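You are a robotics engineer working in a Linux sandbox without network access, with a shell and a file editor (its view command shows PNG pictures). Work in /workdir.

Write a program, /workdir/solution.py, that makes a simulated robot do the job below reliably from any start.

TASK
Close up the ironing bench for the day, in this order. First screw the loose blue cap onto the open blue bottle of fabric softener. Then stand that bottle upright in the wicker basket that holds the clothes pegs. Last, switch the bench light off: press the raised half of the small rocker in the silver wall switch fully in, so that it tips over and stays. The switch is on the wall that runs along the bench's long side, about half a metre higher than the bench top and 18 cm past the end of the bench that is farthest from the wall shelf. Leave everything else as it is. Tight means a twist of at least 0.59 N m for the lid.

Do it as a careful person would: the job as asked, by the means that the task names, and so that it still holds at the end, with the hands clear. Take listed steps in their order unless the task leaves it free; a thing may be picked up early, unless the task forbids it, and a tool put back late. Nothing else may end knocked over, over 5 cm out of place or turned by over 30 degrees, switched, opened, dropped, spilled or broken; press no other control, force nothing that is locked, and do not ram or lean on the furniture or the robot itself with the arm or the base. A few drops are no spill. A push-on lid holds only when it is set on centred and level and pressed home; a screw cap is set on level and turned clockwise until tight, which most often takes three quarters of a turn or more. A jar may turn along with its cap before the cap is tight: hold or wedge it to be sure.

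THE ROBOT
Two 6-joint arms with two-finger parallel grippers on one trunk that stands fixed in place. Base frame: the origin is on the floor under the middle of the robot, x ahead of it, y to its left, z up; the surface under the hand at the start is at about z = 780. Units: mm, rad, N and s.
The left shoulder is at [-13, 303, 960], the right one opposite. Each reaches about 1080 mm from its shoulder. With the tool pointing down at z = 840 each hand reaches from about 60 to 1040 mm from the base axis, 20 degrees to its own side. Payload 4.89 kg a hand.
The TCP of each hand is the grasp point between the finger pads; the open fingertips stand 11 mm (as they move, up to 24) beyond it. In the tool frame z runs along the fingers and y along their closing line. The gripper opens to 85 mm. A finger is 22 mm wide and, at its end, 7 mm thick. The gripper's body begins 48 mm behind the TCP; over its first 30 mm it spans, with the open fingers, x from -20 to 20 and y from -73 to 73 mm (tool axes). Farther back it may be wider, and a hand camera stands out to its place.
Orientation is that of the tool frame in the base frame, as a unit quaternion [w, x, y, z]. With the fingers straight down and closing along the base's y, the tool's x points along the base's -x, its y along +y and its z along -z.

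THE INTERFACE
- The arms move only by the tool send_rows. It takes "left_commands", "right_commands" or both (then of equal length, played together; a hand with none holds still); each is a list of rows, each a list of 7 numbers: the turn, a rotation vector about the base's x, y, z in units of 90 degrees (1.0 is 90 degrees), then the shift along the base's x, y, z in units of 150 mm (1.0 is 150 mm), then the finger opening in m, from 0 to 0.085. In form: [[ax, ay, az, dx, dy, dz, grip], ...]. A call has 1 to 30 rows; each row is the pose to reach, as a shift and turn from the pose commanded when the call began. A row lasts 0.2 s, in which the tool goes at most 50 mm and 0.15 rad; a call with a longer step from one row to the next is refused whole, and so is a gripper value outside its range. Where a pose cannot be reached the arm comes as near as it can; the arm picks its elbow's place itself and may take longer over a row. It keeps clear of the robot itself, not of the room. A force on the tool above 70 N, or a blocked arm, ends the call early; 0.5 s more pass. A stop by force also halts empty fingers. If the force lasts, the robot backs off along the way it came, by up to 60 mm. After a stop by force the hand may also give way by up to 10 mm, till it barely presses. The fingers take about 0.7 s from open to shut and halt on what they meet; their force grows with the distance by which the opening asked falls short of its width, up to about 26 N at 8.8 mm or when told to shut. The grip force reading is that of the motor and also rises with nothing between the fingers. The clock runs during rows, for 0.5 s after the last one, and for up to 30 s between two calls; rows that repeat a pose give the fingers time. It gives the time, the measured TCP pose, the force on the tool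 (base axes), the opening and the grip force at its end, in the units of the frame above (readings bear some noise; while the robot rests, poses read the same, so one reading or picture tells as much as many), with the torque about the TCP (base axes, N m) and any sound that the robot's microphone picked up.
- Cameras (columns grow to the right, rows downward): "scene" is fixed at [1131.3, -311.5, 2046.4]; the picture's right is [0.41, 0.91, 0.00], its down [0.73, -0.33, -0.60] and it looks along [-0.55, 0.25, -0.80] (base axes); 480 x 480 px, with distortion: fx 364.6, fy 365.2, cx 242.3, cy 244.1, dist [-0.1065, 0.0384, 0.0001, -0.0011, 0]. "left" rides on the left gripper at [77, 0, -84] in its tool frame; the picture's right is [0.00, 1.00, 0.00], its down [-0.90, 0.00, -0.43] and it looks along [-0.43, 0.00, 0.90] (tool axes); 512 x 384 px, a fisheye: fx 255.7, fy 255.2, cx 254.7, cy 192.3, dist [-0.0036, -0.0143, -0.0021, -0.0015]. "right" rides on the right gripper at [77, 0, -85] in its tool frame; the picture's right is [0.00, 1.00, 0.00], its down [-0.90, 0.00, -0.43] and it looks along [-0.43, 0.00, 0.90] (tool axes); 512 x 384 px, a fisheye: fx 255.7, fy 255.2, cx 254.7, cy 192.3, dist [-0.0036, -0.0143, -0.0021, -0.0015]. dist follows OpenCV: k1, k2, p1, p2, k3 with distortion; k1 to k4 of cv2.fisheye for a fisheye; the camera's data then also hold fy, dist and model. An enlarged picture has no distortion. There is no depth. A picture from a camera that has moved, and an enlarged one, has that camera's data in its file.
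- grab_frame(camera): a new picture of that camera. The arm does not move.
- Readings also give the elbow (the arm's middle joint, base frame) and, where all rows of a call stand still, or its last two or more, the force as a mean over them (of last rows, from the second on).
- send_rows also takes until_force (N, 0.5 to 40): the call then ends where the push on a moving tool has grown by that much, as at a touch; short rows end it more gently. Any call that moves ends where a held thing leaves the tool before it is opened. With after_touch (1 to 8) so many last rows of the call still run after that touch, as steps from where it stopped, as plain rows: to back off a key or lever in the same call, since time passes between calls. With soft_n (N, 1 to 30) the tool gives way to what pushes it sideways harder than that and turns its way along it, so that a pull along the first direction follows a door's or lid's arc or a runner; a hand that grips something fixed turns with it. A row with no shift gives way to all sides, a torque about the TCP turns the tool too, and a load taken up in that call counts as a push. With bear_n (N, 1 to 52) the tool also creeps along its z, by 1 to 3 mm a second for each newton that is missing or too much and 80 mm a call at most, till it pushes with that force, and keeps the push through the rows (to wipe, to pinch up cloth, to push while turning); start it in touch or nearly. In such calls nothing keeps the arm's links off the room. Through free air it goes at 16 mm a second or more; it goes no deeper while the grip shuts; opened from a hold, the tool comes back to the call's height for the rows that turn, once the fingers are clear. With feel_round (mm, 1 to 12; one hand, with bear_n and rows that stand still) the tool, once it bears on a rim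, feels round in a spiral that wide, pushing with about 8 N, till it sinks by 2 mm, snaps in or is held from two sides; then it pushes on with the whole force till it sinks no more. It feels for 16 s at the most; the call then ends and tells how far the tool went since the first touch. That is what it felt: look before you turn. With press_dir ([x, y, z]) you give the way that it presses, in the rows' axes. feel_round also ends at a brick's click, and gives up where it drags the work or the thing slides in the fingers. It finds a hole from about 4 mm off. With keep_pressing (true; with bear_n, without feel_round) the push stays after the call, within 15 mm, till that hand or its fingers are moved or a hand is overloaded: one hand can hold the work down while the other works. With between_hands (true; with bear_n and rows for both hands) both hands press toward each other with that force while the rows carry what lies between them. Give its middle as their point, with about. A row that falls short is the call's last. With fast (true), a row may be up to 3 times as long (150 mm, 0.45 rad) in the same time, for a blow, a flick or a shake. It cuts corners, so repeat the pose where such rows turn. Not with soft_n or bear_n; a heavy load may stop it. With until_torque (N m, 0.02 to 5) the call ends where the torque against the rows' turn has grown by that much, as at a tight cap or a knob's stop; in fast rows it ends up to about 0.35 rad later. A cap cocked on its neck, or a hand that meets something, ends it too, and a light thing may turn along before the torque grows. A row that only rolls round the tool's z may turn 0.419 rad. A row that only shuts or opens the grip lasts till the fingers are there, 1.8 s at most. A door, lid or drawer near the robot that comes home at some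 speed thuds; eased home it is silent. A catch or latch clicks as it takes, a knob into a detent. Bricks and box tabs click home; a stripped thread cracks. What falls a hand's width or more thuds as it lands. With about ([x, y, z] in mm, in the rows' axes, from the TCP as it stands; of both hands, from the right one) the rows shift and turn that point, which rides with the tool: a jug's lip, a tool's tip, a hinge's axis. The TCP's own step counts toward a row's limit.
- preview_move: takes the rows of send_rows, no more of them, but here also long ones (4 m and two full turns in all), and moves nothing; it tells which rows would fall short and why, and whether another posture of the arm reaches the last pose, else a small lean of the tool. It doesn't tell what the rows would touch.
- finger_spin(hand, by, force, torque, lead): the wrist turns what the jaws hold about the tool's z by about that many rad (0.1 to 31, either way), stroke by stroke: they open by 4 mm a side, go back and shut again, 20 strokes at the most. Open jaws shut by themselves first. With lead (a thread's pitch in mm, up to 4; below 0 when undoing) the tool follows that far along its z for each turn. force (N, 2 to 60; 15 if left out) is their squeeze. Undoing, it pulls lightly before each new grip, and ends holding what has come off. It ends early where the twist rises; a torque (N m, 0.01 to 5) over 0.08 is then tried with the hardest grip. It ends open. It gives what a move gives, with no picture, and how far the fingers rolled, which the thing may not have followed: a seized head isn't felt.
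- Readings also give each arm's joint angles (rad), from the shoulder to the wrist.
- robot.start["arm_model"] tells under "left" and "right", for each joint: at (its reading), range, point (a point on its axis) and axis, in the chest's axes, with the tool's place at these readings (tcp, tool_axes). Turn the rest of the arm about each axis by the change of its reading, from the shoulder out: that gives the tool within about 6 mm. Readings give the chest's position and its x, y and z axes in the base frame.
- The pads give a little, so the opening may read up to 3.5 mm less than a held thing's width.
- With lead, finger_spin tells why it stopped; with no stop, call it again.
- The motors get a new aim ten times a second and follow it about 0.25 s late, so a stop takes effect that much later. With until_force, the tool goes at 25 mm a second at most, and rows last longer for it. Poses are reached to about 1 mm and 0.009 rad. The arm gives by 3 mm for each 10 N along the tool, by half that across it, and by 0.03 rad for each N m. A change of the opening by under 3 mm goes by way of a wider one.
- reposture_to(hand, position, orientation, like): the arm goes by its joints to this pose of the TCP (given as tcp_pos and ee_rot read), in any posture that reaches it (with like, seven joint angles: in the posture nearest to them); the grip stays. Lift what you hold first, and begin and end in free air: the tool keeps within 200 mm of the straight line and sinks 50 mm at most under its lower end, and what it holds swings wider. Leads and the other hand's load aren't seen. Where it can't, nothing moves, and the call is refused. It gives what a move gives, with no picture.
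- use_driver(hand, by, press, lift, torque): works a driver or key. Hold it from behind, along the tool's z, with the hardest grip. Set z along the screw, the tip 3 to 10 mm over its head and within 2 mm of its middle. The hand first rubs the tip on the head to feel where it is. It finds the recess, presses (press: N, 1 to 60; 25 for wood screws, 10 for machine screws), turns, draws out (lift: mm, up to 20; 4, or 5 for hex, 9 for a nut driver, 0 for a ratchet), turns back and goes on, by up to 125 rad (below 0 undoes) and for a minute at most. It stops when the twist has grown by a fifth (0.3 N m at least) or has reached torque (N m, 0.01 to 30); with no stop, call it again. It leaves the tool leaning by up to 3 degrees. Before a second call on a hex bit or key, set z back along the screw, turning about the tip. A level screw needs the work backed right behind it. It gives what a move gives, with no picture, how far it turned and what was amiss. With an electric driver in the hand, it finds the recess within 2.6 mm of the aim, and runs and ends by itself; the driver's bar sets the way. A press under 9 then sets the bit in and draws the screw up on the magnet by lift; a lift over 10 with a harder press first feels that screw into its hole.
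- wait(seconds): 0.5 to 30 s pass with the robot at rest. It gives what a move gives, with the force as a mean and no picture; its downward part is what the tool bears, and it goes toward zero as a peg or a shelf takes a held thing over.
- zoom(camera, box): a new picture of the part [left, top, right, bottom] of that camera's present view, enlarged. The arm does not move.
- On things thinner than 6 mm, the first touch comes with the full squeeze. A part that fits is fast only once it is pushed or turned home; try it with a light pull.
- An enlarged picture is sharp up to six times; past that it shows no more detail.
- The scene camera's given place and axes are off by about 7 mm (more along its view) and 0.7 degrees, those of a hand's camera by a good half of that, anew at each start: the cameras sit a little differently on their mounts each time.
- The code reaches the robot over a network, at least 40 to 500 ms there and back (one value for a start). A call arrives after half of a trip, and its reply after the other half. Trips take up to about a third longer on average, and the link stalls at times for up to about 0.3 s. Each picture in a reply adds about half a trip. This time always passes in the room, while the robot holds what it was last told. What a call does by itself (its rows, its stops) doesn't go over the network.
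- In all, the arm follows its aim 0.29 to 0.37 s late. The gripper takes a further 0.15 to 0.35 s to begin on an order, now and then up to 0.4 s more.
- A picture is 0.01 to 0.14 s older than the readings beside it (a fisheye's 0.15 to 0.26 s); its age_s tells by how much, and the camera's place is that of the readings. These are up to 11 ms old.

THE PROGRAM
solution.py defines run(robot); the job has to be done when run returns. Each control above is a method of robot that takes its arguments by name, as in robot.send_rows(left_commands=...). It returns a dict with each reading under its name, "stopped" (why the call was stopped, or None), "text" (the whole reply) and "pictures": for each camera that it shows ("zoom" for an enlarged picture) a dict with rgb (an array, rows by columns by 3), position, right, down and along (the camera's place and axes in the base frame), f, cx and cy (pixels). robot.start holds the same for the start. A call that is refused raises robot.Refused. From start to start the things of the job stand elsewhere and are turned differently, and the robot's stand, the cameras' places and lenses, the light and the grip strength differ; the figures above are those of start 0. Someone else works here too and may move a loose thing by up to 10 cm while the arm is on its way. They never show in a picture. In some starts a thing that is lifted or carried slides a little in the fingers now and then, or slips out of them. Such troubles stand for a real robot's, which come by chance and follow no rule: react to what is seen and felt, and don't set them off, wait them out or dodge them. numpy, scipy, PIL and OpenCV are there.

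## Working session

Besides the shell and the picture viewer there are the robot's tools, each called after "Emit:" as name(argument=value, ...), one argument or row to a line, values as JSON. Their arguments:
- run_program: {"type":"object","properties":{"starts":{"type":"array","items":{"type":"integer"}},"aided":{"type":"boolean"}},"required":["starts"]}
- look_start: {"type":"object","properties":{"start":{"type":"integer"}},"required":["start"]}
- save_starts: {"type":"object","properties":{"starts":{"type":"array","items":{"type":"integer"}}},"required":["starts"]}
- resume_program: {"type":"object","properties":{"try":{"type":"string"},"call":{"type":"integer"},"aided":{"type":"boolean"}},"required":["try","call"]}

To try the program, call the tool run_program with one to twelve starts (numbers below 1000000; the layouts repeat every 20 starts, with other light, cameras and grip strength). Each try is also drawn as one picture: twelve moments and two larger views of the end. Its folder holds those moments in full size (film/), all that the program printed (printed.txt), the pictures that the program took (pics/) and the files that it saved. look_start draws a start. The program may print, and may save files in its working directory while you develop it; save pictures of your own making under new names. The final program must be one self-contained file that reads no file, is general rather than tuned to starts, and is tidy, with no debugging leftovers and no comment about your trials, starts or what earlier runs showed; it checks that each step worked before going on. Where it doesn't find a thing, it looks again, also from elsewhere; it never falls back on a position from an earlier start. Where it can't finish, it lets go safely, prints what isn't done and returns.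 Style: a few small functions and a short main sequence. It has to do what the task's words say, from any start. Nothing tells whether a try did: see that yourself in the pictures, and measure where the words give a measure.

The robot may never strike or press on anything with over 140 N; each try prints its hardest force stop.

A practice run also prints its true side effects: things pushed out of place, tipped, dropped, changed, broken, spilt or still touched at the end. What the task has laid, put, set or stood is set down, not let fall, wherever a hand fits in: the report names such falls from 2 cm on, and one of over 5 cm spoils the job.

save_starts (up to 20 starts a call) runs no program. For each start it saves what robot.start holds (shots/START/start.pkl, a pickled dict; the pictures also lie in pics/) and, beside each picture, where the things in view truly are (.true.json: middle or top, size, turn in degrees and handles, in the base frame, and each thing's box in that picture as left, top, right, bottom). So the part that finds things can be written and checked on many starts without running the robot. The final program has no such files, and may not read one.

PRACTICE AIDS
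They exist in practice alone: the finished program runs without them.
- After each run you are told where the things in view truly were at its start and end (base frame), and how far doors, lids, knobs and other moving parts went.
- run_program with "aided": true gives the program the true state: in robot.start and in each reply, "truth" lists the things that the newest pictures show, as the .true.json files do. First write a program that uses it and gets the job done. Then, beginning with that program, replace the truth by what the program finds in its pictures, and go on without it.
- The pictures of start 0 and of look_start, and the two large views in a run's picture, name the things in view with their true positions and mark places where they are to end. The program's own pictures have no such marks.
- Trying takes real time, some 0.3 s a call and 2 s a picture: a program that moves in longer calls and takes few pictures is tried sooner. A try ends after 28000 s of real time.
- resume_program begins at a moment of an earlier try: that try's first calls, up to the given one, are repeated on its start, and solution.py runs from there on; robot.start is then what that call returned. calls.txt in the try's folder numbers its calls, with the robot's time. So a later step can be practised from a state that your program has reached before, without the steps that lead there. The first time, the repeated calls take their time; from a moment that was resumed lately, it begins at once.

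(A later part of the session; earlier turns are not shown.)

```bash
cd /workdir; cat src/a_see.py
```

```text
"""Close up the ironing bench: cap the softener, stand it in the basket, switch the light off.

Lengths are in mm and angles in degrees, in the base frame.
A thing's place is [x, y, z of its foot, yaw].
A tool pose is [x, y, z, heading, tilt, yaw]: the fingers lean from straight down by tilt
toward heading, and yaw is the hand's unwrapped turn about the vertical.
"""
from functools import partial
from itertools import islice, product

import cv2
import numpy as np
from scipy.spatial.distance import cdist
from scipy.spatial.transform import Rotation

UP = np.array([0., 0., 1.])

# The bench, measured along the wall from the switch and out from the switch's face.
WOOD_Z, PAD_Z, SWITCH_Z = 780, 787, 1320
BENCH_END, PAD_END = 180, 195
WALL, PAD_BACK, PAD_FRONT, BENCH_FRONT = -12, 22, 532, 800

# Shapes, as sections of (height, half length, half width, squareness).
BOTTLE = [(0, 53, 30, 2.6), (8, 56, 33, 2.6), (53, 56, 33, 2.6), (93, 50, 30, 2.6),
          (140, 56, 32, 2.6), (167, 56, 33, 2.5), (196, 39, 26, 2.7), (215, 26, 26, 2),
          (230, 22, 22, 2), (240, 22, 22, 2)]
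CAPPED = BOTTLE[:-1] + [(231, 25, 25, 2), (267, 24, 24, 2)]
CAP = [(0, 25, 25, 2), (35, 24.5, 24.5, 2)]
BASKET = [(0, 112, 77, 9), (84, 130, 95, 9)]
NECK_TOP, CAP_SEAT, PEG_TOP = 263, 234, 18      # heights over the foot of bottle and basket

# The hand in tool axes and the robot's mast, as balls of (x, y, z, radius).
HAND = np.array([(0, 0, -90, 42), (0, 0, -140, 42), (0, 0, -190, 48), (0, 0, -250, 62),
                 (77, 0, -90, 34), (0, 54, -58, 21), (0, -54, -58, 21)], float)
MAST = np.array([(-60, 0, z, 35) for z in range(830, 1500, 60)] + [(-60, 0, 1550, 115)], float)
CAMERA = np.array([77, 0, -84])
FINGERTIP = np.array([(x, y, 24) for x in (-11, 11) for y in (-7, 7)], float)

TILTS = 0, 15, 30, 45, 60, 70
LOW, HIGH = 8, 125                              # heights of a carried thing: over the bench, over a rim
SWAY = 160                                      # mm at the foot of a hanging bottle for each N m
TIGHT, AIMED_TWIST = .59, .82                   # N m


class Trouble(Exception):
    """A step did not go as it should."""


# ---------------------------------------------------------------- geometry

def level(angle):
    """The horizontal unit vector at this angle."""
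    angle = np.radians(angle)
    return np.stack([np.cos(angle), np.sin(angle), np.zeros_like(angle)], -1)


def bearing(vector):
    return np.degrees(np.arctan2(vector[..., 1], vector[..., 0]))


def wrap(angle, period=360):
    return (angle + period / 2) % period - period / 2


def dot(a, b):
    return np.sum(a * b, -1)


def apart(a, b):
    """The horizontal distance between two points."""
    return np.linalg.norm(a[..., :2] - b[..., :2], axis=-1)


def rings(shape, place, count=36):
    """The sections of a shape that stands at a place, as rings of points."""
    z, length, width, power = np.array(shape, float).T[..., None]
    x, y, _ = level(np.arange(count) * 360 / count).T
    scale = (abs(x) ** power + abs(y) ** power) ** (-1 / power)
    local = np.stack(np.broadcast_arrays(length * x * scale, width * y * scale, z), -1)
    return place[:3] + local @ [level(place[3]), level(place[3] + 90), UP]


class Bench:
    """The bench's frame: along the wall from the switch, out from the wall, and up."""

    def __init__(self, origin, angle):
        self.origin, self.angle = origin, angle
        self.axes = np.array([level(angle), level(angle - 90), UP])

    def point(self, along, out, z):
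        return self.origin + np.stack(np.broadcast_arrays(along, out, z), -1) @ self.axes

    def local(self, points):
        return np.moveaxis((points[..., :3] - self.origin) @ self.axes.T, -1, 0)


# ---------------------------------------------------------------- pictures

def project(picture, points):
    """The pixels at which points show."""
    axes = np.array([picture['right'], picture['down'], picture['along']])
    seen = (points - picture['position']) @ axes.T
    radius = np.hypot(seen[..., 0], seen[..., 1]) + 1e-9
    angle = np.arctan2(radius, seen[..., 2])
    k = picture.get('dist', np.zeros(4))
    if picture.get('model') == 'fisheye':
        off = np.minimum(angle, 1.4)
    else:
        off, k = np.tan(np.minimum(angle, 1.4)), k[:2]
    off = off * np.polyval([*k[::-1], 1], off ** 2)
    focal = [picture['f'], picture.get('fy', picture['f'])]
    return seen[..., :2] * (off / radius)[..., None] * focal + [picture['cx'], picture['cy']]


def sample(picture, image, grid):
    """An image's values at a grid of points."""
    pixels = project(picture, grid).astype(np.float32)
    return cv2.remap(image, pixels, None, cv2.INTER_LINEAR)


def pixels_per_mm(picture, point):
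    return picture['f'] / np.linalg.norm(point[:3] - picture['position'])


def blur(image, sigma):
    return cv2.GaussianBlur(image.astype(np.float32), (0, 0), max(sigma, .4))


def colours(picture):
    return cv2.split(blur(picture['rgb'], .7))


def warmth(picture):
    red, _, blue = colours(picture)
    return (red - blue) / (red + blue + 20)


def blueness(picture, scale):
    """1 on deep blue plastic, 0 elsewhere."""
    red, green, blue = colours(picture)
    lead = np.minimum(blue - red, 1.5 * (blue - green) - np.maximum(green - red, 0))
    return np.clip(lead / (blue + 15) * 8 - .3, 0, 1)


def relief(picture, scale, fine=.3, coarse=2.):
    """How much lighter each pixel is than its surroundings."""
    light = np.log(picture['rgb'].mean(-1) + 10)
    return blur(light, fine * scale) - blur(light, max(coarse * scale, 1.2))


def wickerness(picture, scale):
    """1 on brown, finely patterned surfaces, 0 elsewhere."""
    pattern = np.minimum(abs(relief(picture, scale, .7, 2.5)), .06)
    return (np.clip(blur(pattern, 3 * scale) * 50 - .9, 0, 1)
            * np.clip(blur(warmth(picture), 2 * scale) * 12 - .8, 0, 1))


def silhouette(picture, sections):
    """The mask of a solid that is given as a stack of rings."""
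    mask = np.zeros(picture['rgb'].shape[:2], np.uint8)
    pixels = np.round(project(picture, sections) * 16).astype(np.int32)
    for lower in range(max(len(pixels) - 1, 1)):
        hull = cv2.convexHull(pixels[lower:lower + 2].reshape(-1, 2))
        cv2.fillConvexPoly(mask, hull, 1, shift=4)
    return mask


def covered(image, mask):
    return cv2.mean(image, mask)[0] * cv2.countNonZero(mask)


def climb(score, start, steps, halvings=6):
    """The best score near a start and its state, by a pattern search."""
    state = np.array(start, float)
    best = score(state)
    moves = [sign * move for move in np.diag(steps) if move.any() for sign in (1, -1)]
    for size in .5 ** np.arange(halvings):
        for _ in range(12):
            before = best
            for move in moves:
                value = score(state + size * move)
                if value > best:
                    best, state = value, state + size * move
            if best == before:
                break
    return best, state


def best_of(results):
    return max(results, key=lambda result: result[0])


def match_bench(pictures):
    """The frame in which the cream pad and the bare wood beside it fit the pictures best."""
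    pads, woods = [], []
    for picture in pictures:
        red, green, blue = colours(picture)
        cream = (2 * green - red - blue) / (red + green + blue + 60)
        pads.append(np.clip((cream - np.median(cream[green > 50])) * 80, 0, 1) * (green > 50))
        woods.append(np.clip(warmth(picture), 0, .4) * (red < 2 * green))

    def match(angle, cell):
        along, out = np.meshgrid(np.arange(60, 760, cell), np.arange(-60, 900, cell))
        pad = (along > PAD_END) & (out > PAD_BACK) & (out < PAD_FRONT)
        wood = (along > BENCH_END) & (out > PAD_FRONT) & (out < BENCH_FRONT)
        frame, span = Bench(np.array([650., 0, 0]), angle), np.arange(-950., 950, cell)
        grid, scores = frame.point(*np.meshgrid(span, span), PAD_Z), 0
        for images, area in (pads, pad), (woods, wood):
            plan = sum(sample(picture, image, grid) for picture, image in zip(pictures, images))
            edges = area - blur(area, 4)
            scores += cv2.matchTemplate(plan, edges, cv2.TM_CCORR) / abs(edges).sum()
        _, score, _, (column, row) = cv2.minMaxLoc(scores / len(pictures))
        return score, Bench(frame.point(span[column] - 60, span[row] + 60, 0), angle)

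    rough = best_of(match(angle, 16) for angle in range(-180, 180, 4))[1].angle
    return best_of(match(angle, 4) for angle in rough + np.arange(-3, 3.1, .5))


def likely_place(picture, bench, shape, evidence, hidden):
    """The spot on the bench where a picture shows most of a thing's colour."""
    grid = bench.point(*np.meshgrid(np.arange(BENCH_END, 950, 6), np.arange(40, BENCH_FRONT, 6)), PAD_Z)
    image = evidence(picture, pixels_per_mm(picture, grid.mean((0, 1))))
    for sections in hidden:
        image[cv2.dilate(silhouette(picture, sections), np.ones((9, 9))) > 0] = 0
    heights = np.linspace(.15, .95, 6) * shape[-1][0]
    votes = blur(sum(sample(picture, image, grid + z * UP) for z in heights), shape[0][2] / 9)
    return np.array([*grid.reshape(-1, 3)[votes.argmax()], 0])


def match_shape(picture, shape, evidence, guess, hidden=(), free=(1, 1, 0)):
    """How well a shape's outline matches the picture, up to 1, and the place that fits best."""
    scale = pixels_per_mm(picture, guess)
    shown = np.ones(picture['rgb'].shape[:2], np.uint8)
    for sections in hidden:
        shown[silhouette(picture, sections) > 0] = 0
    image = (evidence(picture, scale) - .3) * shown

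    def score(place):
        return covered(image, silhouette(picture, rings(shape, place)))

    steps = 10 * np.array([*free, 0 if shape[0][1] == shape[0][2] else 1.6])
    yaws = (0, 45, 90, 135) if steps[3] else (0,)
    place = best_of(climb(score, [*guess[:3], yaw], steps, 3) for yaw in yaws)[1]
    place = climb(score, place, steps / 5, 4)[1]
    mask = silhouette(picture, rings(shape, place))
    border = cv2.dilate(mask, np.ones((3, 3)), iterations=int(8 * scale) + 1) - mask
    return cv2.mean(image, mask & shown)[0] - cv2.mean(image, border & shown)[0], place


def match_mouth(picture, bottle):
    """The bottle's place, refined by the edge of its mouth as seen from above."""
    light = np.log(colours(picture)[2] + 10)

    def score(place):
        inner, outer = sample(picture, light, rings([(240, r, r, 2) for r in (21, 22.6)], place, 90))
        return np.tanh(4 * (outer - inner)).mean()

    places = [bottle + [x, y, 0, 0] for x, y in product(np.arange(-6, 6.1, .75), repeat=2)]
    return climb(score, max(places, key=score), [.4, .4, 0, 0], 3)


def match_switch(picture, bench):
    """How well the switch matches the picture, its raised half (1 upper, -1 lower) and its rocker's middle."""
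    guess = np.array([0., 0, SWITCH_Z])
    scale = pixels_per_mm(picture, bench.point(*guess))
    image = relief(picture, scale, coarse=2.5) / scale ** 2
    side, end = np.array([-1, 1, 1, -1]), np.array([-1, -1, 1, 1])

    def score(state, raised=1):
        along, out, z = state
        plate = [bench.point(along + 42.5 * side, out - depth, z + 42.5 * end) for depth in (10, 5)]
        rocker = [bench.point(along + 21.5 * side, out + np.where(end > 0, rise, -5), z + 27.5 * raised * part)
                  for part, rise in ((-1, -2), (0, -2), (1, 4.7))]
        return sum(covered(image, silhouette(picture, np.array(solid))) for solid in (plate, rocker))

    shifts = product(range(-40, 41, 4), [0], range(-72, 73, 4))
    starts = sorted((guess + shift for shift in shifts), key=score)[-4:]
    quality, state, raised = best_of((*climb(partial(score, raised=half), start, [3, 3, 3]), half)
                                     for start in starts for half in (1, -1))
    return quality, raised, bench.point(*state)
```

```bash
cd /workdir; cat src/b_move.py
```

```text
# ---------------------------------------------------------------- arms

def pose(point, heading, tilt=0, roll=0):
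    return np.array([*point[:3], heading, tilt, heading + roll], float)


def attitude(poses):
    heading, tilt, yaw = poses[..., 3], poses[..., 4], poses[..., 5]
    return Rotation.from_euler('ZYZ', np.stack([heading, 180 - tilt, heading - yaw], -1), degrees=True)


def shifted(start, shift=(0, 0, 0), turn=0):
    return start + [*shift, 0, 0, turn]


def at_height(start, z):
    return shifted(start, (z - start[2]) * UP)


def backed(start, distance):
    """The pose drawn back along the fingers."""
    return shifted(start, attitude(start).apply([0, 0, -distance]))


def line(corners, step=40, turn=7.5):
    """Poses in short steps from the first of these poses through the others."""
    poses = []
    for start, end in zip(np.array(corners[:-1]), np.array(corners[1:])):
        if min(start[4], end[4]) < 3:
            start[3] = end[3] = max(start, end, key=lambda corner: corner[4])[3]
        way = end - start
        swing = way[3] * 2 * np.sin(np.radians(max(start[4], end[4])) / 2)
        count = int(max(np.linalg.norm(way[:3]) / step, (np.hypot(swing, way[4]) + abs(way[5])) / turn))
        poses.extend(np.linspace(start, end, count + 2)[1:])
    return np.array(poses)


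def gap(balls, others):
    balls = balls.reshape(-1, 4)
    return (cdist(balls[:, :3], others[:, :3]) - balls[:, 3:] - others[:, 3]).min()


class Arm:
    """One arm: its readings, what it can reach clear of the room, and its moves."""

    UPPER, FORE, OFFSET, WRIST, TOOL = 425, 392, 134, 100, 242

    def __init__(self, cell, side):
        self.cell, self.side, self.sign = cell, side, 1 if side == 'left' else -1
        self.base = np.add(cell.reply['arm_model'][side]['point'][0], cell.reply['chest position'])
        self.start = self.aim = self.measured()
        self.home = shifted(self.start, -40 * UP)
        self.opening, self.engaged, self.camera_error = 85, False, np.zeros(3)
        self.load, self.load_depth, self.way_back = None, 0, []

    def read(self, name):
        return np.array(self.cell.reply[f'{self.side}_{name}'])

    def measured(self):
        turn = Rotation.from_quat(np.roll(self.read('ee_rot'), -1))
        fingers, joints = turn.apply(UP), np.degrees(self.read('joint angles'))
        unrolled = pose(self.read('tcp_pos'), bearing(fingers), np.degrees(np.arccos(min(1, -fingers[2]))))
        yaw = unrolled[5] - (attitude(unrolled).inv() * turn).as_rotvec(degrees=True)[2]
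        near = self.sign * (joints[6] - joints[0])
        return np.array([*unrolled[:5], near + wrap(yaw - near)])

    def facing(self, point):
        """The heading of the arm's plane when its wrist is over a point."""
        skew = np.arcsin(np.minimum(self.OFFSET / apart(point, self.base), 1))
        return bearing(point[..., :3] - self.base) + self.sign * np.degrees(skew)

    def posture(self, poses):
        """The least slack in the joints (0 at a limit, 1 safely inside), and balls that cover the arm."""
        axes = attitude(poses).as_matrix()
        fingers = axes[..., 2]
        wrist = poses[:, :3] - self.TOOL * fingers
        ahead, left = level(self.facing(wrist)), level(self.facing(wrist) + 90)
        link = np.cross(fingers, left)
        link /= np.linalg.norm(link, axis=-1, keepdims=True)
        knuckle = wrist - self.WRIST * link
        end = knuckle + self.sign * self.OFFSET * left
        span = np.linalg.norm(end - self.base, axis=-1)
        bend = np.arccos(np.clip((span ** 2 - self.UPPER ** 2 - self.FORE ** 2)
                                 / (2 * self.UPPER * self.FORE), -1, 1))
        lean = (np.arctan2(dot(end - self.base, ahead), end[:, 2] - self.base[2])
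                - np.arcsin(self.FORE * np.sin(bend) / span))
        elbow = self.base + self.UPPER * (np.sin(lean)[:, None] * ahead + np.cos(lean)[:, None] * UP)
        pitch = lean + bend + np.arctan2(link[:, 2], dot(link, ahead))
        roll = np.degrees(np.arccos(np.clip(-dot(link, axes[..., 0]), -1, 1)))
        outward = self.sign * dot(fingers, left)
        slack = np.min([(806 - span) / 12, (span - 250) / 12, (2.15 - abs(pitch - 1.55)) / .1, (170 - roll) / 3,
                        (.76 - outward) / .04, (outward + .9) / .04, (apart(wrist, self.base) - 165) / 20,
                        200 - abs(poses[:, 5] - self.facing(wrist))])
        joints = np.concatenate([np.linspace(self.base + 0 * elbow, elbow, 6) - self.sign * self.OFFSET * left,
                                 np.linspace(elbow, end, 7), [knuckle]]).swapaxes(0, 1)
        half = 25 if self.load else self.opening / 2
        hand = np.vstack([HAND] + [[(0, side * (half + 4), 5, 14), (0, side * (half + 16), -27, 19)]
                                   for side in (1, -1)])
        centres = np.hstack([joints, poses[:, None, :3] + hand[:, :3] @ axes.swapaxes(1, 2)])
        radii = np.broadcast_to([70] * 7 + [50] * 5 + [60] * 2 + [*hand[:, 3]], centres.shape[:2])
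        return slack, np.dstack([centres, radii])

    def margin(self, corners, obstacles, spare=0):
        """The least room along these poses, in joint slack or in cm from wall, bench and obstacles."""
        slack, balls = self.posture(line([corners[0], *corners], 25, 10))
        if slack < spare - 1:
            return slack - spare
        _, out, z = self.cell.bench.local(balls) - balls[..., 3]
        room = min((out - np.where(z < 940, PAD_BACK + 20, WALL + 4)).min(), z.min() - WOOD_Z,
                   out[:, :-4].min() - WALL - 20, z[:, :-4].min() - PAD_Z - 15, gap(balls, obstacles))
        return min(slack - spare, room / 10)

    def fits(self, corners, obstacles, spare=1):
        return self.margin(corners, obstacles, spare) > 0

    def rows(self, poses):
        """Poses as rows from the present aim, with turns that run on past half a circle."""
        quats = np.vstack([[0, 0, 0, 1], (attitude(poses) * attitude(self.aim).inv()).as_quat()])
        quats = quats[1:] * np.cumprod(np.sign(dot(quats[1:], quats[:-1])))[:, None]
        sine = np.linalg.norm(quats[:, :3], axis=1, keepdims=True) + 1e-12
        turns = quats[:, :3] / sine * np.arctan2(sine, quats[:, 3:]) * 4 / np.pi
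        rows = np.c_[turns, (poses[:, :3] - self.aim[:3]) / 150, np.full(len(poses), self.opening / 1000)]
        return {f'{self.side}_commands': rows.tolist()}

    def send(self, poses, **limits):
        """Play poses as rows. True if one of the given limits ended them."""
        for first in range(0, len(poses), 30):
            part = np.array(poses[first:first + 30])
            reply = self.cell.reply = self.cell.robot.send_rows(**self.rows(part), **limits)
            self.aim = self.measured() if reply['stopped'] or 'bear_n' in limits else part[-1]
            if 'out of reach' in reply['text'] or reply['stopped'] and not limits:
                raise Trouble(reply['stopped'] or f'the {self.side} arm fell short')
            if reply['stopped']:
                return True
        return False

    def move(self, *corners, step=40, **limits):
        return self.send([*line([self.aim, *corners], step)] + [corners[-1]] * 3, **limits)

    def grip(self, opening):
        """Open or shut the fingers, and give the width at which they halt."""
        self.opening = opening
        self.send([self.aim] * 4)
        return self.read('grip_width')

    def detours(self, goal):
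        """Lists of poses by way of which a goal might be reached: plain ones first, then random ones."""
        start, end = (at_height(p, max(p[2], 1140)) for p in (self.aim, goal))
        outs = [[], [start]] + [[backed(self.aim, distance)] for distance in (100, 200)]
        ins = [[], [end], [backed(goal, 100)]]
        for middle, first, last in product([[], [self.home]], outs, ins):
            yield [*first, *middle, *last]
        chance = np.random.default_rng(0)
        for _, first, last in product(range(150), outs[:2], ins[:2]):
            between = self.aim + chance.random(6) * (goal - self.aim)
            yield [*first, shifted(between, chance.normal(0, 90, 3)), *last]

    def travel(self, goal, without=()):
        """Go to a pose through free air, by the first way that is clear."""
        obstacles = self.cell.obstacles(self, without)
        needed = np.clip(self.margin([self.aim], obstacles) - .1, -2, 0)
        for detour in self.detours(goal):
            poses = line([self.aim, *detour, goal], 50, 20)
            if self.margin(poses, obstacles) > needed:
                spread = poses[np.unique(np.linspace(0, len(poses) - 1, 30).astype(int))]
                if 'would fall short' not in self.cell.robot.preview_move(**self.rows(spread))['text']:
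                    return self.move(*detour, goal)
        raise Trouble(f'the {self.side} arm finds no clear way')

    def camera(self):
        """The hand camera's data at the present pose."""
        start, now = self.cell.robot.start['pictures'][self.side], self.measured()
        turn = attitude(now) * attitude(self.start).inv()
        moved = {key: turn.apply(start[key]) for key in ('right', 'down', 'along')}
        return {**start, **moved, 'position': now[:3] + turn.apply(start['position'] - self.start[:3])}

    def close_up(self, points):
        picture = self.cell.zoom(self.side, self.camera(), points)
        return {**picture, 'position': picture['position'] - attitude(self.aim).apply(self.camera_error)}


# ---------------------------------------------------------------- the cell and its things

class Thing:
    def __init__(self, name, shape, evidence, least_match, grip_height=None):
        self.name, self.shape, self.evidence = name, shape, evidence
        self.least_match, self.grip_height, self.place = least_match, grip_height, None

    def outline(self, place):
        """The widest section of the thing at a place."""
        return rings([max(self.shape, key=lambda section: section[1])], place, 72)[0, :, :2]

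    def surround(self, place, margin):
        """Points round the thing at a place, however it is turned."""
        radius = max(np.hypot(s[1], s[2]) if s[3] > 4 else s[1] for s in self.shape) + margin
        return rings([(z, radius, radius, 2) for z in (0, self.shape[-1][0])], place, 8)

    def balls(self, place):
        solid = CAPPED if self.shape is BOTTLE else self.shape
        points = rings(solid, place, 120 // len(solid)).reshape(-1, 3)
        return np.c_[points, np.full(len(points), 12)]


class Cell:
    """The robot, the bench and the latest known places of the things on it."""

    def __init__(self, robot):
        self.robot, self.reply, self.bench = robot, robot.start, None
        self.arms = Arm(self, 'left'), Arm(self, 'right')
        self.bottle = Thing('bottle', BOTTLE, blueness, .4, 245)
        self.cap = Thing('cap', CAP, blueness, .4, 29)
        self.basket = Thing('basket', BASKET, wickerness, .28)
        self.things = [self.bottle, self.basket, self.cap]
        self.lit_brightness, self.rocker_clicked = None, False

    def nearest_first(self, point):
        return sorted(self.arms, key=lambda arm: apart(arm.base, point))

    def others(self, *things):
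        """The things that stand on the bench, but for these."""
        return [thing for thing in self.things
                if thing.place is not None and thing not in [*things, *(arm.load for arm in self.arms)]]

    def ground(self, thing, place):
        """The height of what a thing at a place stands on."""
        if self.basket in self.others(thing):
            rim = self.basket.outline(self.basket.place).astype(np.float32)
            if cv2.pointPolygonTest(rim, tuple(place[:2]), False) > 0:
                return PAD_Z + PEG_TOP
        return PAD_Z if self.bench.local(place)[1] < PAD_FRONT else WOOD_Z

    def obstacles(self, arm, without=(), other_pose=None):
        """Balls over the mast, the other arm and the things."""
        other = self.arms[arm is self.arms[0]]
        balls = other.posture(np.array([other.aim if other_pose is None else other_pose]))[1][0]
        return np.vstack([np.vstack([MAST, balls]) + [0, 0, 0, 20]]
                         + [thing.balls(thing.place) for thing in self.others(*without)])

    def room_for(self, thing, place):
        """The distance from a thing at a place to the nearest other thing."""
        return min(cdist(thing.outline(place), other.outline(other.place)).min()
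                   for other in self.others(thing))

    def frame(self, name):
        return self.robot.grab_frame(camera=name)['pictures'][name]

    def zoom(self, name, camera, points):
        pixels, size = project(camera, points.reshape(-1, 3)), np.array(camera['rgb'].shape[1::-1])
        low = np.clip(pixels.min(0), 0, size - 48).astype(int)
        high = np.clip(pixels.max(0), low + 48, size).astype(int)
        return self.robot.zoom(camera=name, box=[*low.tolist(), *high.tolist()])['pictures']['zoom']

    def match(self, thing, picture, guess, hidden):
        """How well a thing shows near a guess (over 1 is enough), and its place."""
        guess = np.array([*guess[:2], self.ground(thing, guess)])
        quality, place = match_shape(picture, thing.shape, thing.evidence, guess, hidden)
        return quality / thing.least_match, place

    def spot(self, thing, picture):
        """Update a thing's place from a close view. False if it does not show there."""
        hidden = [] if thing is self.bottle else [rings(self.bottle.shape, self.bottle.place)]
        grade, place = self.match(thing, picture, thing.place, hidden)
        if grade > 1:
            thing.place = place
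        return grade > 1

    def locate_bench(self):
        """Find the bench, turning the hand cameras for other views if need be. False if it does not show."""
        pictures = list(self.robot.start['pictures'].values())
        for turn in 30, -60, 30:
            quality, self.bench = match_bench(pictures)
            if quality > .12:
                return True
            for arm in self.arms:
                arm.move(shifted(arm.aim, turn=turn))
            pictures = [self.frame(name) for name in self.robot.start['pictures']]
        return False

    def outlooks(self):
        """Names of cameras that overlook the bench: with the arms parked, then with each hand over it."""
        self.park()
        yield from ('scene', 'left', 'right')
        for arm in self.nearest_first(self.bench.point(550, 450, 0)):
            heading = bearing(self.bench.point(550, 450, 0) - arm.base)
            arm.travel(pose(arm.base + 660 * level(heading) + 300 * UP, heading, 20))
            yield arm.side
            self.park()

    def survey(self):
        """Find the loose things, each by its best match, looking from elsewhere until all show well."""
        grades = dict.fromkeys(self.things, 1)
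        for name in self.outlooks():
            picture, hidden = self.frame(name), []
            for thing in self.things:
                guess = likely_place(picture, self.bench, thing.shape, thing.evidence, hidden)
                grade, place = self.match(thing, self.zoom(name, picture, thing.surround(guess, 60)), guess, hidden)
                if thing is self.bottle:
                    hidden = [rings(thing.shape, place)]
                if grade > grades[thing]:
                    grades[thing], thing.place = grade, place
            if min(grades.values()) > 1.5:
                break
        self.park()
        for thing, grade in grades.items():
            if grade == 1:
                raise Trouble(f'the {thing.name} is not to be seen')

    def park(self):
        """Bring both arms home, first the one that has the clearer way."""
        for arm in sorted(self.arms, key=lambda arm: -arm.margin([arm.aim, arm.home], self.obstacles(arm))):
            if not np.allclose(arm.aim, arm.home):
                arm.travel(arm.home)
```

```bash
cd /workdir; sed -n 1,330p src/c_job.py
```

```text
# ---------------------------------------------------------------- picking up and setting down

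def viewpoint(grasp):
    """Where the hand looks before a grasp: with fingers down, the camera is straight over the thing."""
    return shifted(backed(grasp, 90), attitude(grasp).apply([0 if grasp[4] else -77, 0, 0]))


def grasps(arm, thing, place, obstacles, tilts, rolls=(0, 30, -30, 60, -60, 90, -90)):
    """The poses from which the hand can look at a thing and take it by its round top."""
    for tilt, roll in product(tilts, rolls):
        grasp = pose(place[:3] + thing.grip_height * UP, arm.facing(place) + roll / (2 if tilt else 1), tilt)
        if arm.fits([viewpoint(grasp), backed(grasp, 75), grasp], obstacles):
            yield grasp


def carry_route(arm, thing, goals):
    """Poses that take a thing to the first goal within reach: low over the bench, high over a rim."""
    cell, place = arm.cell, thing.place
    obstacles = cell.obstacles(arm, [thing])
    options = list(grasps(arm, thing, place, obstacles, TILTS))
    for goal in goals if options else ():
        way = np.array([*(goal - place)[:2], 0, goal[3] - place[3], 0, goal[3] - place[3]])
        tight = min(20, cell.room_for(thing, place) - 2)
        blocked = [part for part in np.linspace(0, 1, 41)
                   if cell.room_for(thing, place + part * (goal - place)) < max(tight, 6)]
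        if blocked and goal[2] <= PAD_Z:
            continue
        rise = max(blocked[0] - .05, 0) if blocked else 0
        low, high = max(place[2], min(goal[2], PAD_Z)) + LOW, PAD_Z + HIGH
        stages = [(rise, low), (rise, high), (1, high)] if goal[2] > PAD_Z >= place[2] else [(1, low)]
        for grasp in options:
            route = [shifted(grasp + part * way, (z - place[2]) * UP)
                     for part, z in [(0, place[2]), (0, low), *stages, (1, goal[2])]]
            if arm.fits(route + [backed(route[-1], 85)], obstacles):
                return route, goal
    raise Trouble(f'there is no way to move the {thing.name}')


def look_from_near(arm, thing, plan_grasp):
    """Bring the hand camera to a thing, following it if it has been moved."""
    for _ in range(5):
        grasp, before = plan_grasp(), thing.place
        arm.travel(viewpoint(grasp))
        if not arm.cell.spot(thing, arm.close_up(thing.surround(before, 45))):
            arm.cell.survey()
        elif apart(thing.place, before) < 15:
            return
    raise Trouble(f'the hand camera does not find the {thing.name}')


def take(arm, thing, grasp):
    arm.travel(backed(grasp, 75), without=[thing])
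    arm.engaged = True
    if arm.move(grasp, until_force=6):
        raise Trouble(f'the fingers met something on the way to the {thing.name}')
    if not 39 < arm.grip(0) < 58:
        raise Trouble(f'the fingers missed the {thing.name}')


def load_depth(arm, thing):
    """How far under the TCP the hand camera sees the held thing's foot."""
    tcp = arm.read('tcp_pos')
    picture = arm.close_up(rings([(z, 45, 45, 2) for z in (-30, 30)], np.array([*tcp, 0]), 8))
    quality, place = match_shape(picture, thing.shape, thing.evidence, tcp - thing.grip_height * UP, free=UP)
    if quality < thing.least_match or arm.read('grip_width') < 30:
        raise Trouble(f'the {thing.name} is not in the hand')
    return tcp[2] - place[2]


def pick_up(arm, thing, grasp):
    take(arm, thing, grasp)
    arm.load_depth = load_depth(arm, thing)
    arm.load, arm.way_back = thing, [grasp]


def slide(arm):
    """How far the held thing has slid down in the fingers."""
    return load_depth(arm, arm.load) - arm.load_depth


def lift(arm, z):
    """Raise the hand to a height, and on by as much as its load has slid."""
    for _ in range(5):
        slid = slide(arm)
        if slid > 25:
            break
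        if z + slid < arm.aim[2] + 2:
            return
        arm.move(at_height(arm.aim, z + slid), step=20)
    raise Trouble(f'the {arm.load.name} has slid too far in the fingers')


def glide(arm, goal):
    """Carry the load just over the bench: if it slips it only comes to stand, which halts the hand."""
    for _ in range(5):
        lift(arm, goal[2])
        if not arm.move(at_height(goal, arm.aim[2]), step=10, until_force=3):
            return
    raise Trouble(f'the {arm.load.name} keeps touching something')


def sway(arm):
    """How far to the side of the fingers a held bottle's foot hangs, from its torque."""
    return np.cross(arm.read('wrist_torque'), UP) * SWAY


def cross_rim(arm, start, goal):
    """Lift the load straight up and bring its foot over the goal."""
    lift(arm, start[2])
    if np.linalg.norm(sway(arm)) > 25:
        raise Trouble(f'the {arm.load.name} hangs aslant')
    arm.way_back.insert(0, arm.aim)
    arm.move(at_height(goal, arm.aim[2]), step=20)
    arm.way_back.insert(0, arm.aim)
    if np.linalg.norm(sway(arm)) > 10:
        arm.move(shifted(arm.aim, -sway(arm).clip(-35, 35)), step=10)


def set_down(arm, z, leeway):
    """Lower the load until two touches agree that it stands, with the hand at about z, and open the hand."""
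    arm.move(at_height(arm.aim, min(arm.aim[2] - 1, z + 6)), until_force=4)
    for _ in range(4):
        before = arm.aim[2]
        if not arm.move(at_height(arm.aim, z - 25), step=2.5, until_force=4) or arm.aim[2] > before - 3:
            break
    if not z - 24 < arm.aim[2] < z + leeway or arm.read('grip_width') < 30:
        raise Trouble(f'the {arm.load.name} did not come to stand where it should')
    arm.load = None
    arm.grip(85)


def let_go(arm):
    """Put back what the hand still carries, open the hand and draw it back."""
    if arm.load and arm.read('grip_width') > 30:
        for corner in arm.way_back[:-1]:
            arm.travel(corner)
        set_down(arm, arm.way_back[-1][2], HIGH)
    if arm.engaged:
        arm.engaged, arm.load = False, None
        arm.grip(85)
        if arm.aim[2] < PAD_Z + 320:
            arm.move(backed(arm.aim, 130 if arm.aim[4] > 45 else 80), step=20)


def carry(arm, thing, goals):
    """Take a thing to the first reachable place that goals() gives, and set it down there."""
    look_from_near(arm, thing, lambda: carry_route(arm, thing, goals())[0][0])
    (grasp, _, low_end, *over_rim, end), goal = carry_route(arm, thing, goals())
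    pick_up(arm, thing, grasp)
    glide(arm, low_end)
    if over_rim:
        cross_rim(arm, *over_rim)
    set_down(arm, end[2] + slide(arm), 25)
    arm.move(backed(at_height(arm.aim, end[2]), 85), step=20)
    arm.engaged, thing.place = False, goal


# ---------------------------------------------------------------- the cap

def free_spots(cell, thing):
    """Level spots on the bench for a thing, the nearest first."""
    edge = max(section[1] for section in thing.shape) + 18
    outs = [*range(PAD_FRONT - edge, 200, -30), *range(PAD_FRONT + edge, BENCH_FRONT - 2 * edge, 30)]
    points = [cell.bench.point(along, out, PAD_Z if out < PAD_FRONT else WOOD_Z)
              for along, out in product(range(PAD_END + edge + 15, 760, 30), outs)]
    return sorted(points, key=lambda point: apart(point, thing.place))


def over_neck(capper, place, roll, height=NECK_TOP + 22):
    """The pose that holds the cap at a height over the foot of a bottle at a place."""
    return pose(place[:3] + (height + capper.cell.cap.grip_height) * UP, capper.facing(place), 0, roll)


def neck_view(capper, place, roll):
    return viewpoint(pose(place[:3] + 245 * UP, capper.facing(place), 0, roll))


def holding_pose(capper, holder, place):
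    """A pose that holds a bottle's flat sides and leaves the other hand room to work, or None."""
    cell = capper.cell
    heading = bearing(place[:3] - holder.base)
    heading += wrap(place[3] - heading, 180)
    work = [neck_view(capper, place, 90), over_neck(capper, place, 160),
            over_neck(capper, place, -160), neck_view(capper, place, -90)]
    for tilt in (60, 68, 50):
        hold = backed(pose(place[:3] + 146 * UP, heading, tilt), 30)
        if (holder.posture(np.array([hold]))[0] > 1
                and holder.fits([backed(hold, 130), hold], cell.obstacles(holder, [cell.bottle], work[0]))
                and capper.fits(work, cell.obstacles(capper, [cell.bottle], hold))):
            return hold
    return None


def suits(capper, holder, place):
    """Whether a bottle at a place can be held and capped, and leaves the way to the loose cap free."""
    cell, cap = capper.cell, capper.cell.cap
    if cap not in cell.things:
        return holding_pose(capper, holder, place) is not None
    if apart(place, cap.place) < 150 or holding_pose(capper, holder, place) is None:
        return False
    others = cell.obstacles(capper, [cap, cell.bottle])
    tilts = [grasp[4] for grasp in islice(grasps(capper, cap, cap.place, others, TILTS), 1)]
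    obstacles = np.vstack([others, cell.bottle.balls(place) + [0, 0, 0, 15]])
    return next(grasps(capper, cap, cap.place, obstacles, tilts), None) is not None


def work_places(capper, holder):
    """Places for the bottle that suit, with some room to spare."""
    cell, yaw = capper.cell, capper.cell.bottle.place[3]
    for point in free_spots(cell, cell.bottle):
        heading = bearing(point - holder.base)
        for turn in sorted(wrap(heading + np.array([-24, -12, 0, 12, 24]) - yaw, 180), key=abs):
            place = np.array([*point, yaw + turn])
            around = [place + [*15 * level(heading + side), 0] for side in (0, 90, -90, 180)]
            if cell.room_for(cell.bottle, place) > 35 and all(suits(capper, holder, p) for p in around):
                yield place


def sight_neck(capper):
    """Update the bottle's place from straight above: by its outline and, if it is open, its mouth."""
    bottle = capper.cell.bottle
    picture = capper.close_up(rings([(165, 78, 78, 2)], bottle.place))
    if not capper.cell.spot(bottle, picture):
        raise Trouble('the bottle is not where it stood')
    quality, place = match_mouth(picture, bottle.place)
    if quality > .3 and bottle.shape is BOTTLE:
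        bottle.place = place
    return bottle.place


def measure_neck(capper):
    """Sight the neck from opposite sides; the two differ by twice the error of the camera's mounting."""
    bottle, sightings = capper.cell.bottle, []
    for roll in -90, 90:
        capper.travel(neck_view(capper, bottle.place, roll))
        sightings.append(sight_neck(capper))
    error = (sightings[1] - sightings[0])[:3] / 2
    if np.linalg.norm(error) > 13:
        raise Trouble('the bottle has been moved')
    capper.camera_error += attitude(capper.aim).inv().apply(error)
    bottle.place[:3] -= error


def ready_bottle(capper, holder):
    """Have the bottle stand where both hands can work on it, with its place measured."""
    bottle = capper.cell.bottle
    for _ in range(3):
        if not suits(capper, holder, bottle.place):
            carry(capper, bottle, lambda: work_places(capper, holder))
        measure_neck(capper)
        if suits(capper, holder, bottle.place):
            return
    raise Trouble('the bottle cannot be held where it stands')


def hold_bottle(capper, holder):
    """Hold the bottle by its flat sides, so that it cannot turn with the cap."""
    place = capper.cell.bottle.place
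    hold = holding_pose(capper, holder, place)
    if hold is None:
        raise Trouble('the bottle cannot be held where it stands')
    capper.travel(neck_view(capper, place, 90))
    holder.travel(backed(hold, 130))
    holder.engaged = True
    for goal in backed(hold, 70), hold:
        if apart(sight_neck(capper), place) > 4 or holder.move(goal, until_force=5):
            raise Trouble('the bottle has been moved')
    if not 56 < holder.grip(0) < 70:
        raise Trouble('the fingers missed the bottle')
    sight_neck(capper)


def fetch_cap(capper):
    """Take the cap from straight above, after moving it nearer if need be."""
    cell, cap = capper.cell, capper.cell.cap

    def upright_grasp(place):
        rolls = (90, 60, 30, 0, 120, -30, -60, -90, 150, -120)
        return next(grasps(capper, cap, place, cell.obstacles(capper, [cap]), [0], rolls), None)

    def nearer():
        return (np.array([*point, 0]) for point in free_spots(cell, cap) if all(
            upright_grasp(point + spare * level(capper.facing(point))) is not None for spare in (35, 0, -25)))

    def plan_grasp():
        if upright_grasp(cap.place) is None:
            carry(capper, cap, nearer)
        return upright_grasp(cap.place)

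    look_from_near(capper, cap, plan_grasp)
    pick_up(capper, cap, np.array([*cap.place[:3] + cap.grip_height * UP, *capper.aim[3:]]))
    capper.move(backed(capper.aim, 60), step=20)
    capper.way_back.insert(0, capper.aim)


def seat_cap(capper):
    """Lower the held cap over the neck, feeling for it if the cap lands on the rim."""
    cell, bottle = capper.cell, capper.cell.bottle
    place = bottle.place[:3] + slide(capper) * UP
    above, seated = over_neck(capper, place, 160), over_neck(capper, place, 160, CAP_SEAT)
    capper.move(above, step=15)
    capper.move(shifted(seated, -10 * UP), until_force=3)
    for feel in dict(bear_n=8), dict(bear_n=10, feel_round=6), dict(bear_n=10, feel_round=10):
        if capper.aim[2] > seated[2] + 12:
            capper.send([capper.aim] * 10, **feel)
    if capper.aim[2] > seated[2] + 12 or capper.read('grip_width') < 44:
        capper.move(above, step=15)
        raise Trouble('the cap did not go over the neck')
    cell.things.remove(cell.cap)
    capper.load, bottle.shape, bottle.grip_height = None, CAPPED, 238


def tighten(capper):
    """Run the cap down its thread, gripping anew as needed, then twist in small steps until it is tight."""
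    bottle = capper.cell.bottle
    wound_back = over_neck(capper, bottle.place, 160, CAP_SEAT)
    for stroke in range(4):
        if stroke or abs(capper.aim[2] - wound_back[2]) > 8:
            capper.grip(85)
            take(capper, bottle, wound_back)
        if capper.move(np.array([*capper.aim[:5], wound_back[5] - 295]), bear_n=5, until_torque=.3):
            twist = 0
            while twist < AIMED_TWIST and capper.aim[5] > wound_back[5] - 322:
                capper.send([shifted(capper.aim, turn=-1.5)] * 2)
                twist = max(twist, capper.read('wrist_torque')[2])
            if twist > TIGHT * 1.15:
                return print(f'The cap is tight: {twist:.2f} N m.')
    raise Trouble('the cap did not get tight')
```

```bash
cd /workdir; sed -n 331,700p src/c_job.py; cat dev/t5.py; cat build.sh; cat dev/log.py
```

```text
def screw_cap_on(cell):
    """Screw the cap onto the bottle."""
    cell.survey()
    loose = cell.cap in cell.things
    capper, holder = cell.nearest_first(cell.cap.place)
    ready_bottle(capper, holder)
    if loose:
        fetch_cap(capper)
    hold_bottle(capper, holder)
    if loose:
        seat_cap(capper)
    tighten(capper)


# ---------------------------------------------------------------- the basket

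def sight_basket(arm):
    """Update the basket's place with the hand camera."""
    cell, basket = arm.cell, arm.cell.basket
    for _ in range(3):
        heading = bearing(basket.place[:3] - arm.base)
        reach = min(apart(basket.place, arm.base) - 40, 740)
        arm.travel(pose(arm.base + reach * level(heading) + 230 * UP, heading))
        if cell.spot(basket, arm.close_up(basket.surround(basket.place, 40))):
            return
        cell.survey()
    raise Trouble('the hand camera does not find the basket')


def stand_in_basket(cell):
    """Stand the bottle upright in the basket."""
    bottle, basket = cell.bottle, cell.basket
    arm = cell.nearest_first(basket.place)[0]

    def middle():
        """Places on the layer of pegs; first those that lie across the basket, where many pegs bear the foot."""
        yaws = bottle.place[3] + np.arange(-45, 46, 15)
        yaws = sorted(yaws, key=lambda yaw: abs(abs(wrap(yaw - basket.place[3], 180)) - 50))
        return [np.array([*basket.place[:3] + PEG_TOP * UP, yaw]) for yaw in yaws]

    cell.survey()
    sight_basket(arm)
    carry(arm, bottle, middle)
    upright = cell.spot(bottle, arm.close_up(bottle.surround(bottle.place, 45)))
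    sight_basket(arm)
    if not upright or apart(bottle.place, basket.place) > 30:
        raise Trouble('the bottle does not stand upright in the middle of the basket')
    print('The bottle stands in the basket.')


# ---------------------------------------------------------------- the switch

def wall_leans(bench, rolls):
    """Headings, tilts and rolls of the hand toward the wall, the squarest first."""
    leans = product(bearing(-bench.axes[1]) + np.arange(-70, 71, 5), range(25, 71, 5), rolls)
    return sorted(leans, key=lambda lean: level(lean[0]) @ bench.axes[1] * level(lean[1])[1])


def pressing_pose(arm, point):
    """The squarest pose that puts the leading edge of the shut fingertips on a point of the wall."""
    out, obstacles = arm.cell.bench.axes[1], arm.cell.obstacles(arm)
    for lean in wall_leans(arm.cell.bench, [0, -30, 30]):
        corners = attitude(pose(point, *lean)).apply(FINGERTIP)
        touch = pose(point - np.average(corners, axis=0, weights=np.exp(-corners @ out / 2)), *lean)
        ready = shifted(touch, 35 * out)
        if arm.fits([ready, touch], obstacles, 1.5) and arm.fits([arm.home, ready], obstacles, 0):
            return touch
    raise Trouble('the switch is out of reach')


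def switch_views(arm):
    """Poses from which the hand camera sees the switch past the fingers, well apart, the squarest first."""
    bench, obstacles = arm.cell.bench, arm.cell.obstacles(arm)
    options, sights = [], []
    for lean, side in product(wall_leans(bench, [0]), (-.5, .5)):
        centred, sight = pose(bench.point(0, 0, SWITCH_Z), *lean), np.array([-.42, side, .76])
        options.append((attitude(centred).apply(sight),
                        shifted(centred, -attitude(centred).apply(CAMERA + 250 * sight))))
    for sight, view in sorted(options, key=lambda option: option[0] @ bench.axes[1]):
        if (all(sight @ other < .9 for other in sights) and arm.fits([view], obstacles, 2)
                and arm.fits([arm.home, view], obstacles, 0)):
            sights.append(sight)
            yield view


def sight_switch(arm):
    """The rocker's middle and its raised half, from the first view that shows them."""
    bench = arm.cell.bench
    around = bench.point(*np.meshgrid([-85, 85], 0, SWITCH_Z + np.array([-95, 95])))
    for view in switch_views(arm):
        arm.travel(view)
        quality, raised, middle = match_switch(arm.close_up(around), bench)
        if quality > 120:
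            bench.origin = middle * (1 - UP)
            return middle, raised
    raise Trouble('the switch does not show')


def light_is_off(cell):
    """Whether the bench's pad has grown darker since the first such look, or the rocker has clicked."""
    picture = cell.frame('scene')
    grid = cell.bench.point(*np.meshgrid(np.arange(400, 900, 10), np.arange(100, 500, 10)), PAD_Z)
    brightness = sample(picture, picture['rgb'], grid).mean()
    cell.lit_brightness = cell.lit_brightness or brightness
    return brightness < .75 * cell.lit_brightness or cell.rocker_clicked


def press(arm, point, force):
    """Press a point of the wall with the shut fingertips, up to a force, and draw back."""
    cell, out = arm.cell, arm.cell.bench.axes[1]
    touch = pressing_pose(arm, point)
    arm.travel(shifted(touch, 35 * out))
    arm.move(shifted(touch, -18 * out), step=2.5, until_force=force)
    cell.rocker_clicked = 'click' in cell.reply['text']
    arm.move(shifted(touch, 35 * out), step=15)


def switch_light_off(cell):
    """Switch the bench light off."""
    if not light_is_off(cell):
        arm = cell.nearest_first(cell.bench.origin)[0]
        arm.grip(0)
        middle, raised = sight_switch(arm)
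        for height, force in (19, 10), (23, 18), (-19, 10):
            press(arm, middle + raised * height * UP, force)
            cell.park()
            if light_is_off(cell):
                break
        else:
            raise Trouble('the rocker did not tip over')
    print('The light is off.')


# ---------------------------------------------------------------- the job

def clear_hands(cell):
    """Let go safely, the upper hand first, and park the arms."""
    for action in [partial(let_go, arm) for arm in sorted(cell.arms, key=lambda arm: -arm.aim[2])] + [cell.park]:
        try:
            action()
        except (Trouble, cell.robot.Refused) as trouble:
            print(f'While clearing the hands: {trouble}.')


def attempt(cell, step):
    """Do a step, and begin it anew after a trouble. True once it is done."""
    for _ in range(6):
        try:
            step(cell)
            return True
        except (Trouble, cell.robot.Refused) as trouble:
            print(f'Trouble: {trouble}.')
        finally:
            clear_hands(cell)
    return False


def run(robot):
    cell = Cell(robot)
    steps = [screw_cap_on, stand_in_basket, switch_light_off]
    if cell.locate_bench():
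        while steps and attempt(cell, steps[0]):
            steps.pop(0)
    for step in steps:
        print('Not done:', step.__name__.replace('_', ' '))
import sys,time,types; sys.path[:0]=['/workdir/dev']
from lib import shot,load
from sol import *
np.set_printoptions(precision=0,suppress=True,linewidth=200)
def mk(s):
    d,T=shot(s); c=Cell(types.SimpleNamespace(start=d))
    c.bench=Bench(np.array(T['rocker']['centre'])*[1,1,0],bearing(np.array(T['rocker']['axis'])))
    c.bottle.place=np.array([*T['softener']['centre'][:2],787,T['softener']['yaw']]); c.basket.place=np.array([*T['basket']['centre'][:2],787,T['basket']['yaw']])
    c.cap.place=np.array([*c.bench.point(720,596,780),0]); return c
if __name__=='__main__':
  for s in range(20):
    c=mk(s); cp,h=c.nearest_first(c.cap.place); t=time.time(); o=''
    try:
        if not suits(cp,h,c.bottle.place):
            r,g=carry_route(cp,c.bottle,work_places(cp,h)); o+=f'stage {apart(g,c.bottle.place):.0f} turn {g[3]-c.bottle.place[3]:.0f} at {c.bench.local(g)[:2]} grasp {r[0][3:5]} '; c.bottle.place=g
        o+=f'hold {holding_pose(cp,h,c.bottle.place)[3:5]} {time.time()-t:.1f}s '
        c.things.remove(c.cap)
        r,g=carry_route(cp,c.bottle,[np.array([*c.basket.place[:3]+18*UP,c.bottle.place[3]+d]) for d in (0,15,-15)]); o+=f'basket {r[0][3:5]}'
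        c.arms[0].opening=0
    except Trouble as e: o+=' TROUBLE '+str(e)
    print(s,cp.side,o)
#!/bin/bash
cd /workdir; cat src/a_see.py src/b_move.py src/c_job.py > dev/sol.py
if [ "$1" = final ]; then cp dev/sol.py solution.py; else cat dev/sol.py $1 dev/log.py > solution.py; fi


# ---- development logging
import time as _time, traceback as _tb
np.set_printoptions(precision=1,suppress=True,linewidth=200)
import builtins as _b
_LOG=open('log.txt','w',buffering=1)
def _print(*a): _b.print(*a,file=_LOG)
def print(*a): _print('>>>',*a); _b.print(*a)
class _Proxy:
    def __init__(s,r): s.r=r; s.start=r.start; s.Refused=r.Refused; s.n=0; s.truth={}
    def __getattr__(s,name):
        def call(**kw):
            r=getattr(s.r,name)(**kw); s.n+=1
            who='>'.join(f.name for f in _tb.extract_stack()[:-1] if f.filename==_tb.extract_stack()[-1].filename and f.name not in('run','send','<lambda>','<module>','screw_cap_on','wrapped','attempt'))
            if name=='send_rows':
                a='left' if 'left_commands' in kw else 'right'
                ex=[l[:150] for l in r['text'].split('\n') if not l.startswith(('left_','right_','chest','time','left joints','right joints'))]
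                _print(s.n,r['time'],who,a[0],r[a+'_tcp_pos'],'F',r[a+'_contact_force'],'T',r[a+'_wrist_torque'],'w',r[a+'_grip_width'],r[a+'_grasp_force'],'q6 %.0f'%np.degrees(r[a+'_joint angles'][6]),*ex)
            elif name=='preview_move':
                if 'short' in r['text']: _print(s.n,who,'PREVIEW',r['text'])
            else: _print(s.n,who,name,kw)
            for t in r.get('truth') or []:
                if t['name'] in('lid','fabric softener','wicker basket'):
                    v=(t['centre'],t['yaw'],t['tilt'])
                    if s.truth.get(t['name'])!=v: _print('      TRUE',t['name'],*v)
                    s.truth[t['name']]=v
            return r
        return call
def _log(name):
    f=globals()[name]
    def wrapped(*a,**k):
        t=_time.process_time(); r=f(*a,**k)
        _print('      ',name,*[('%.2f'%x if isinstance(x,float) else x) for x in (r if isinstance(r,tuple) else [r])],'%.1fs'%(_time.process_time()-t)); return r
    globals()[name]=wrapped
for _n in [n for n in list(globals()) if n.startswith(('match_','slide'))]: _log(_n)
_run=run
def run(robot):
    try: _run(_Proxy(robot))
    except Exception as e:
        _tb.print_exc(file=_LOG); print('EXC',repr(e))
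```

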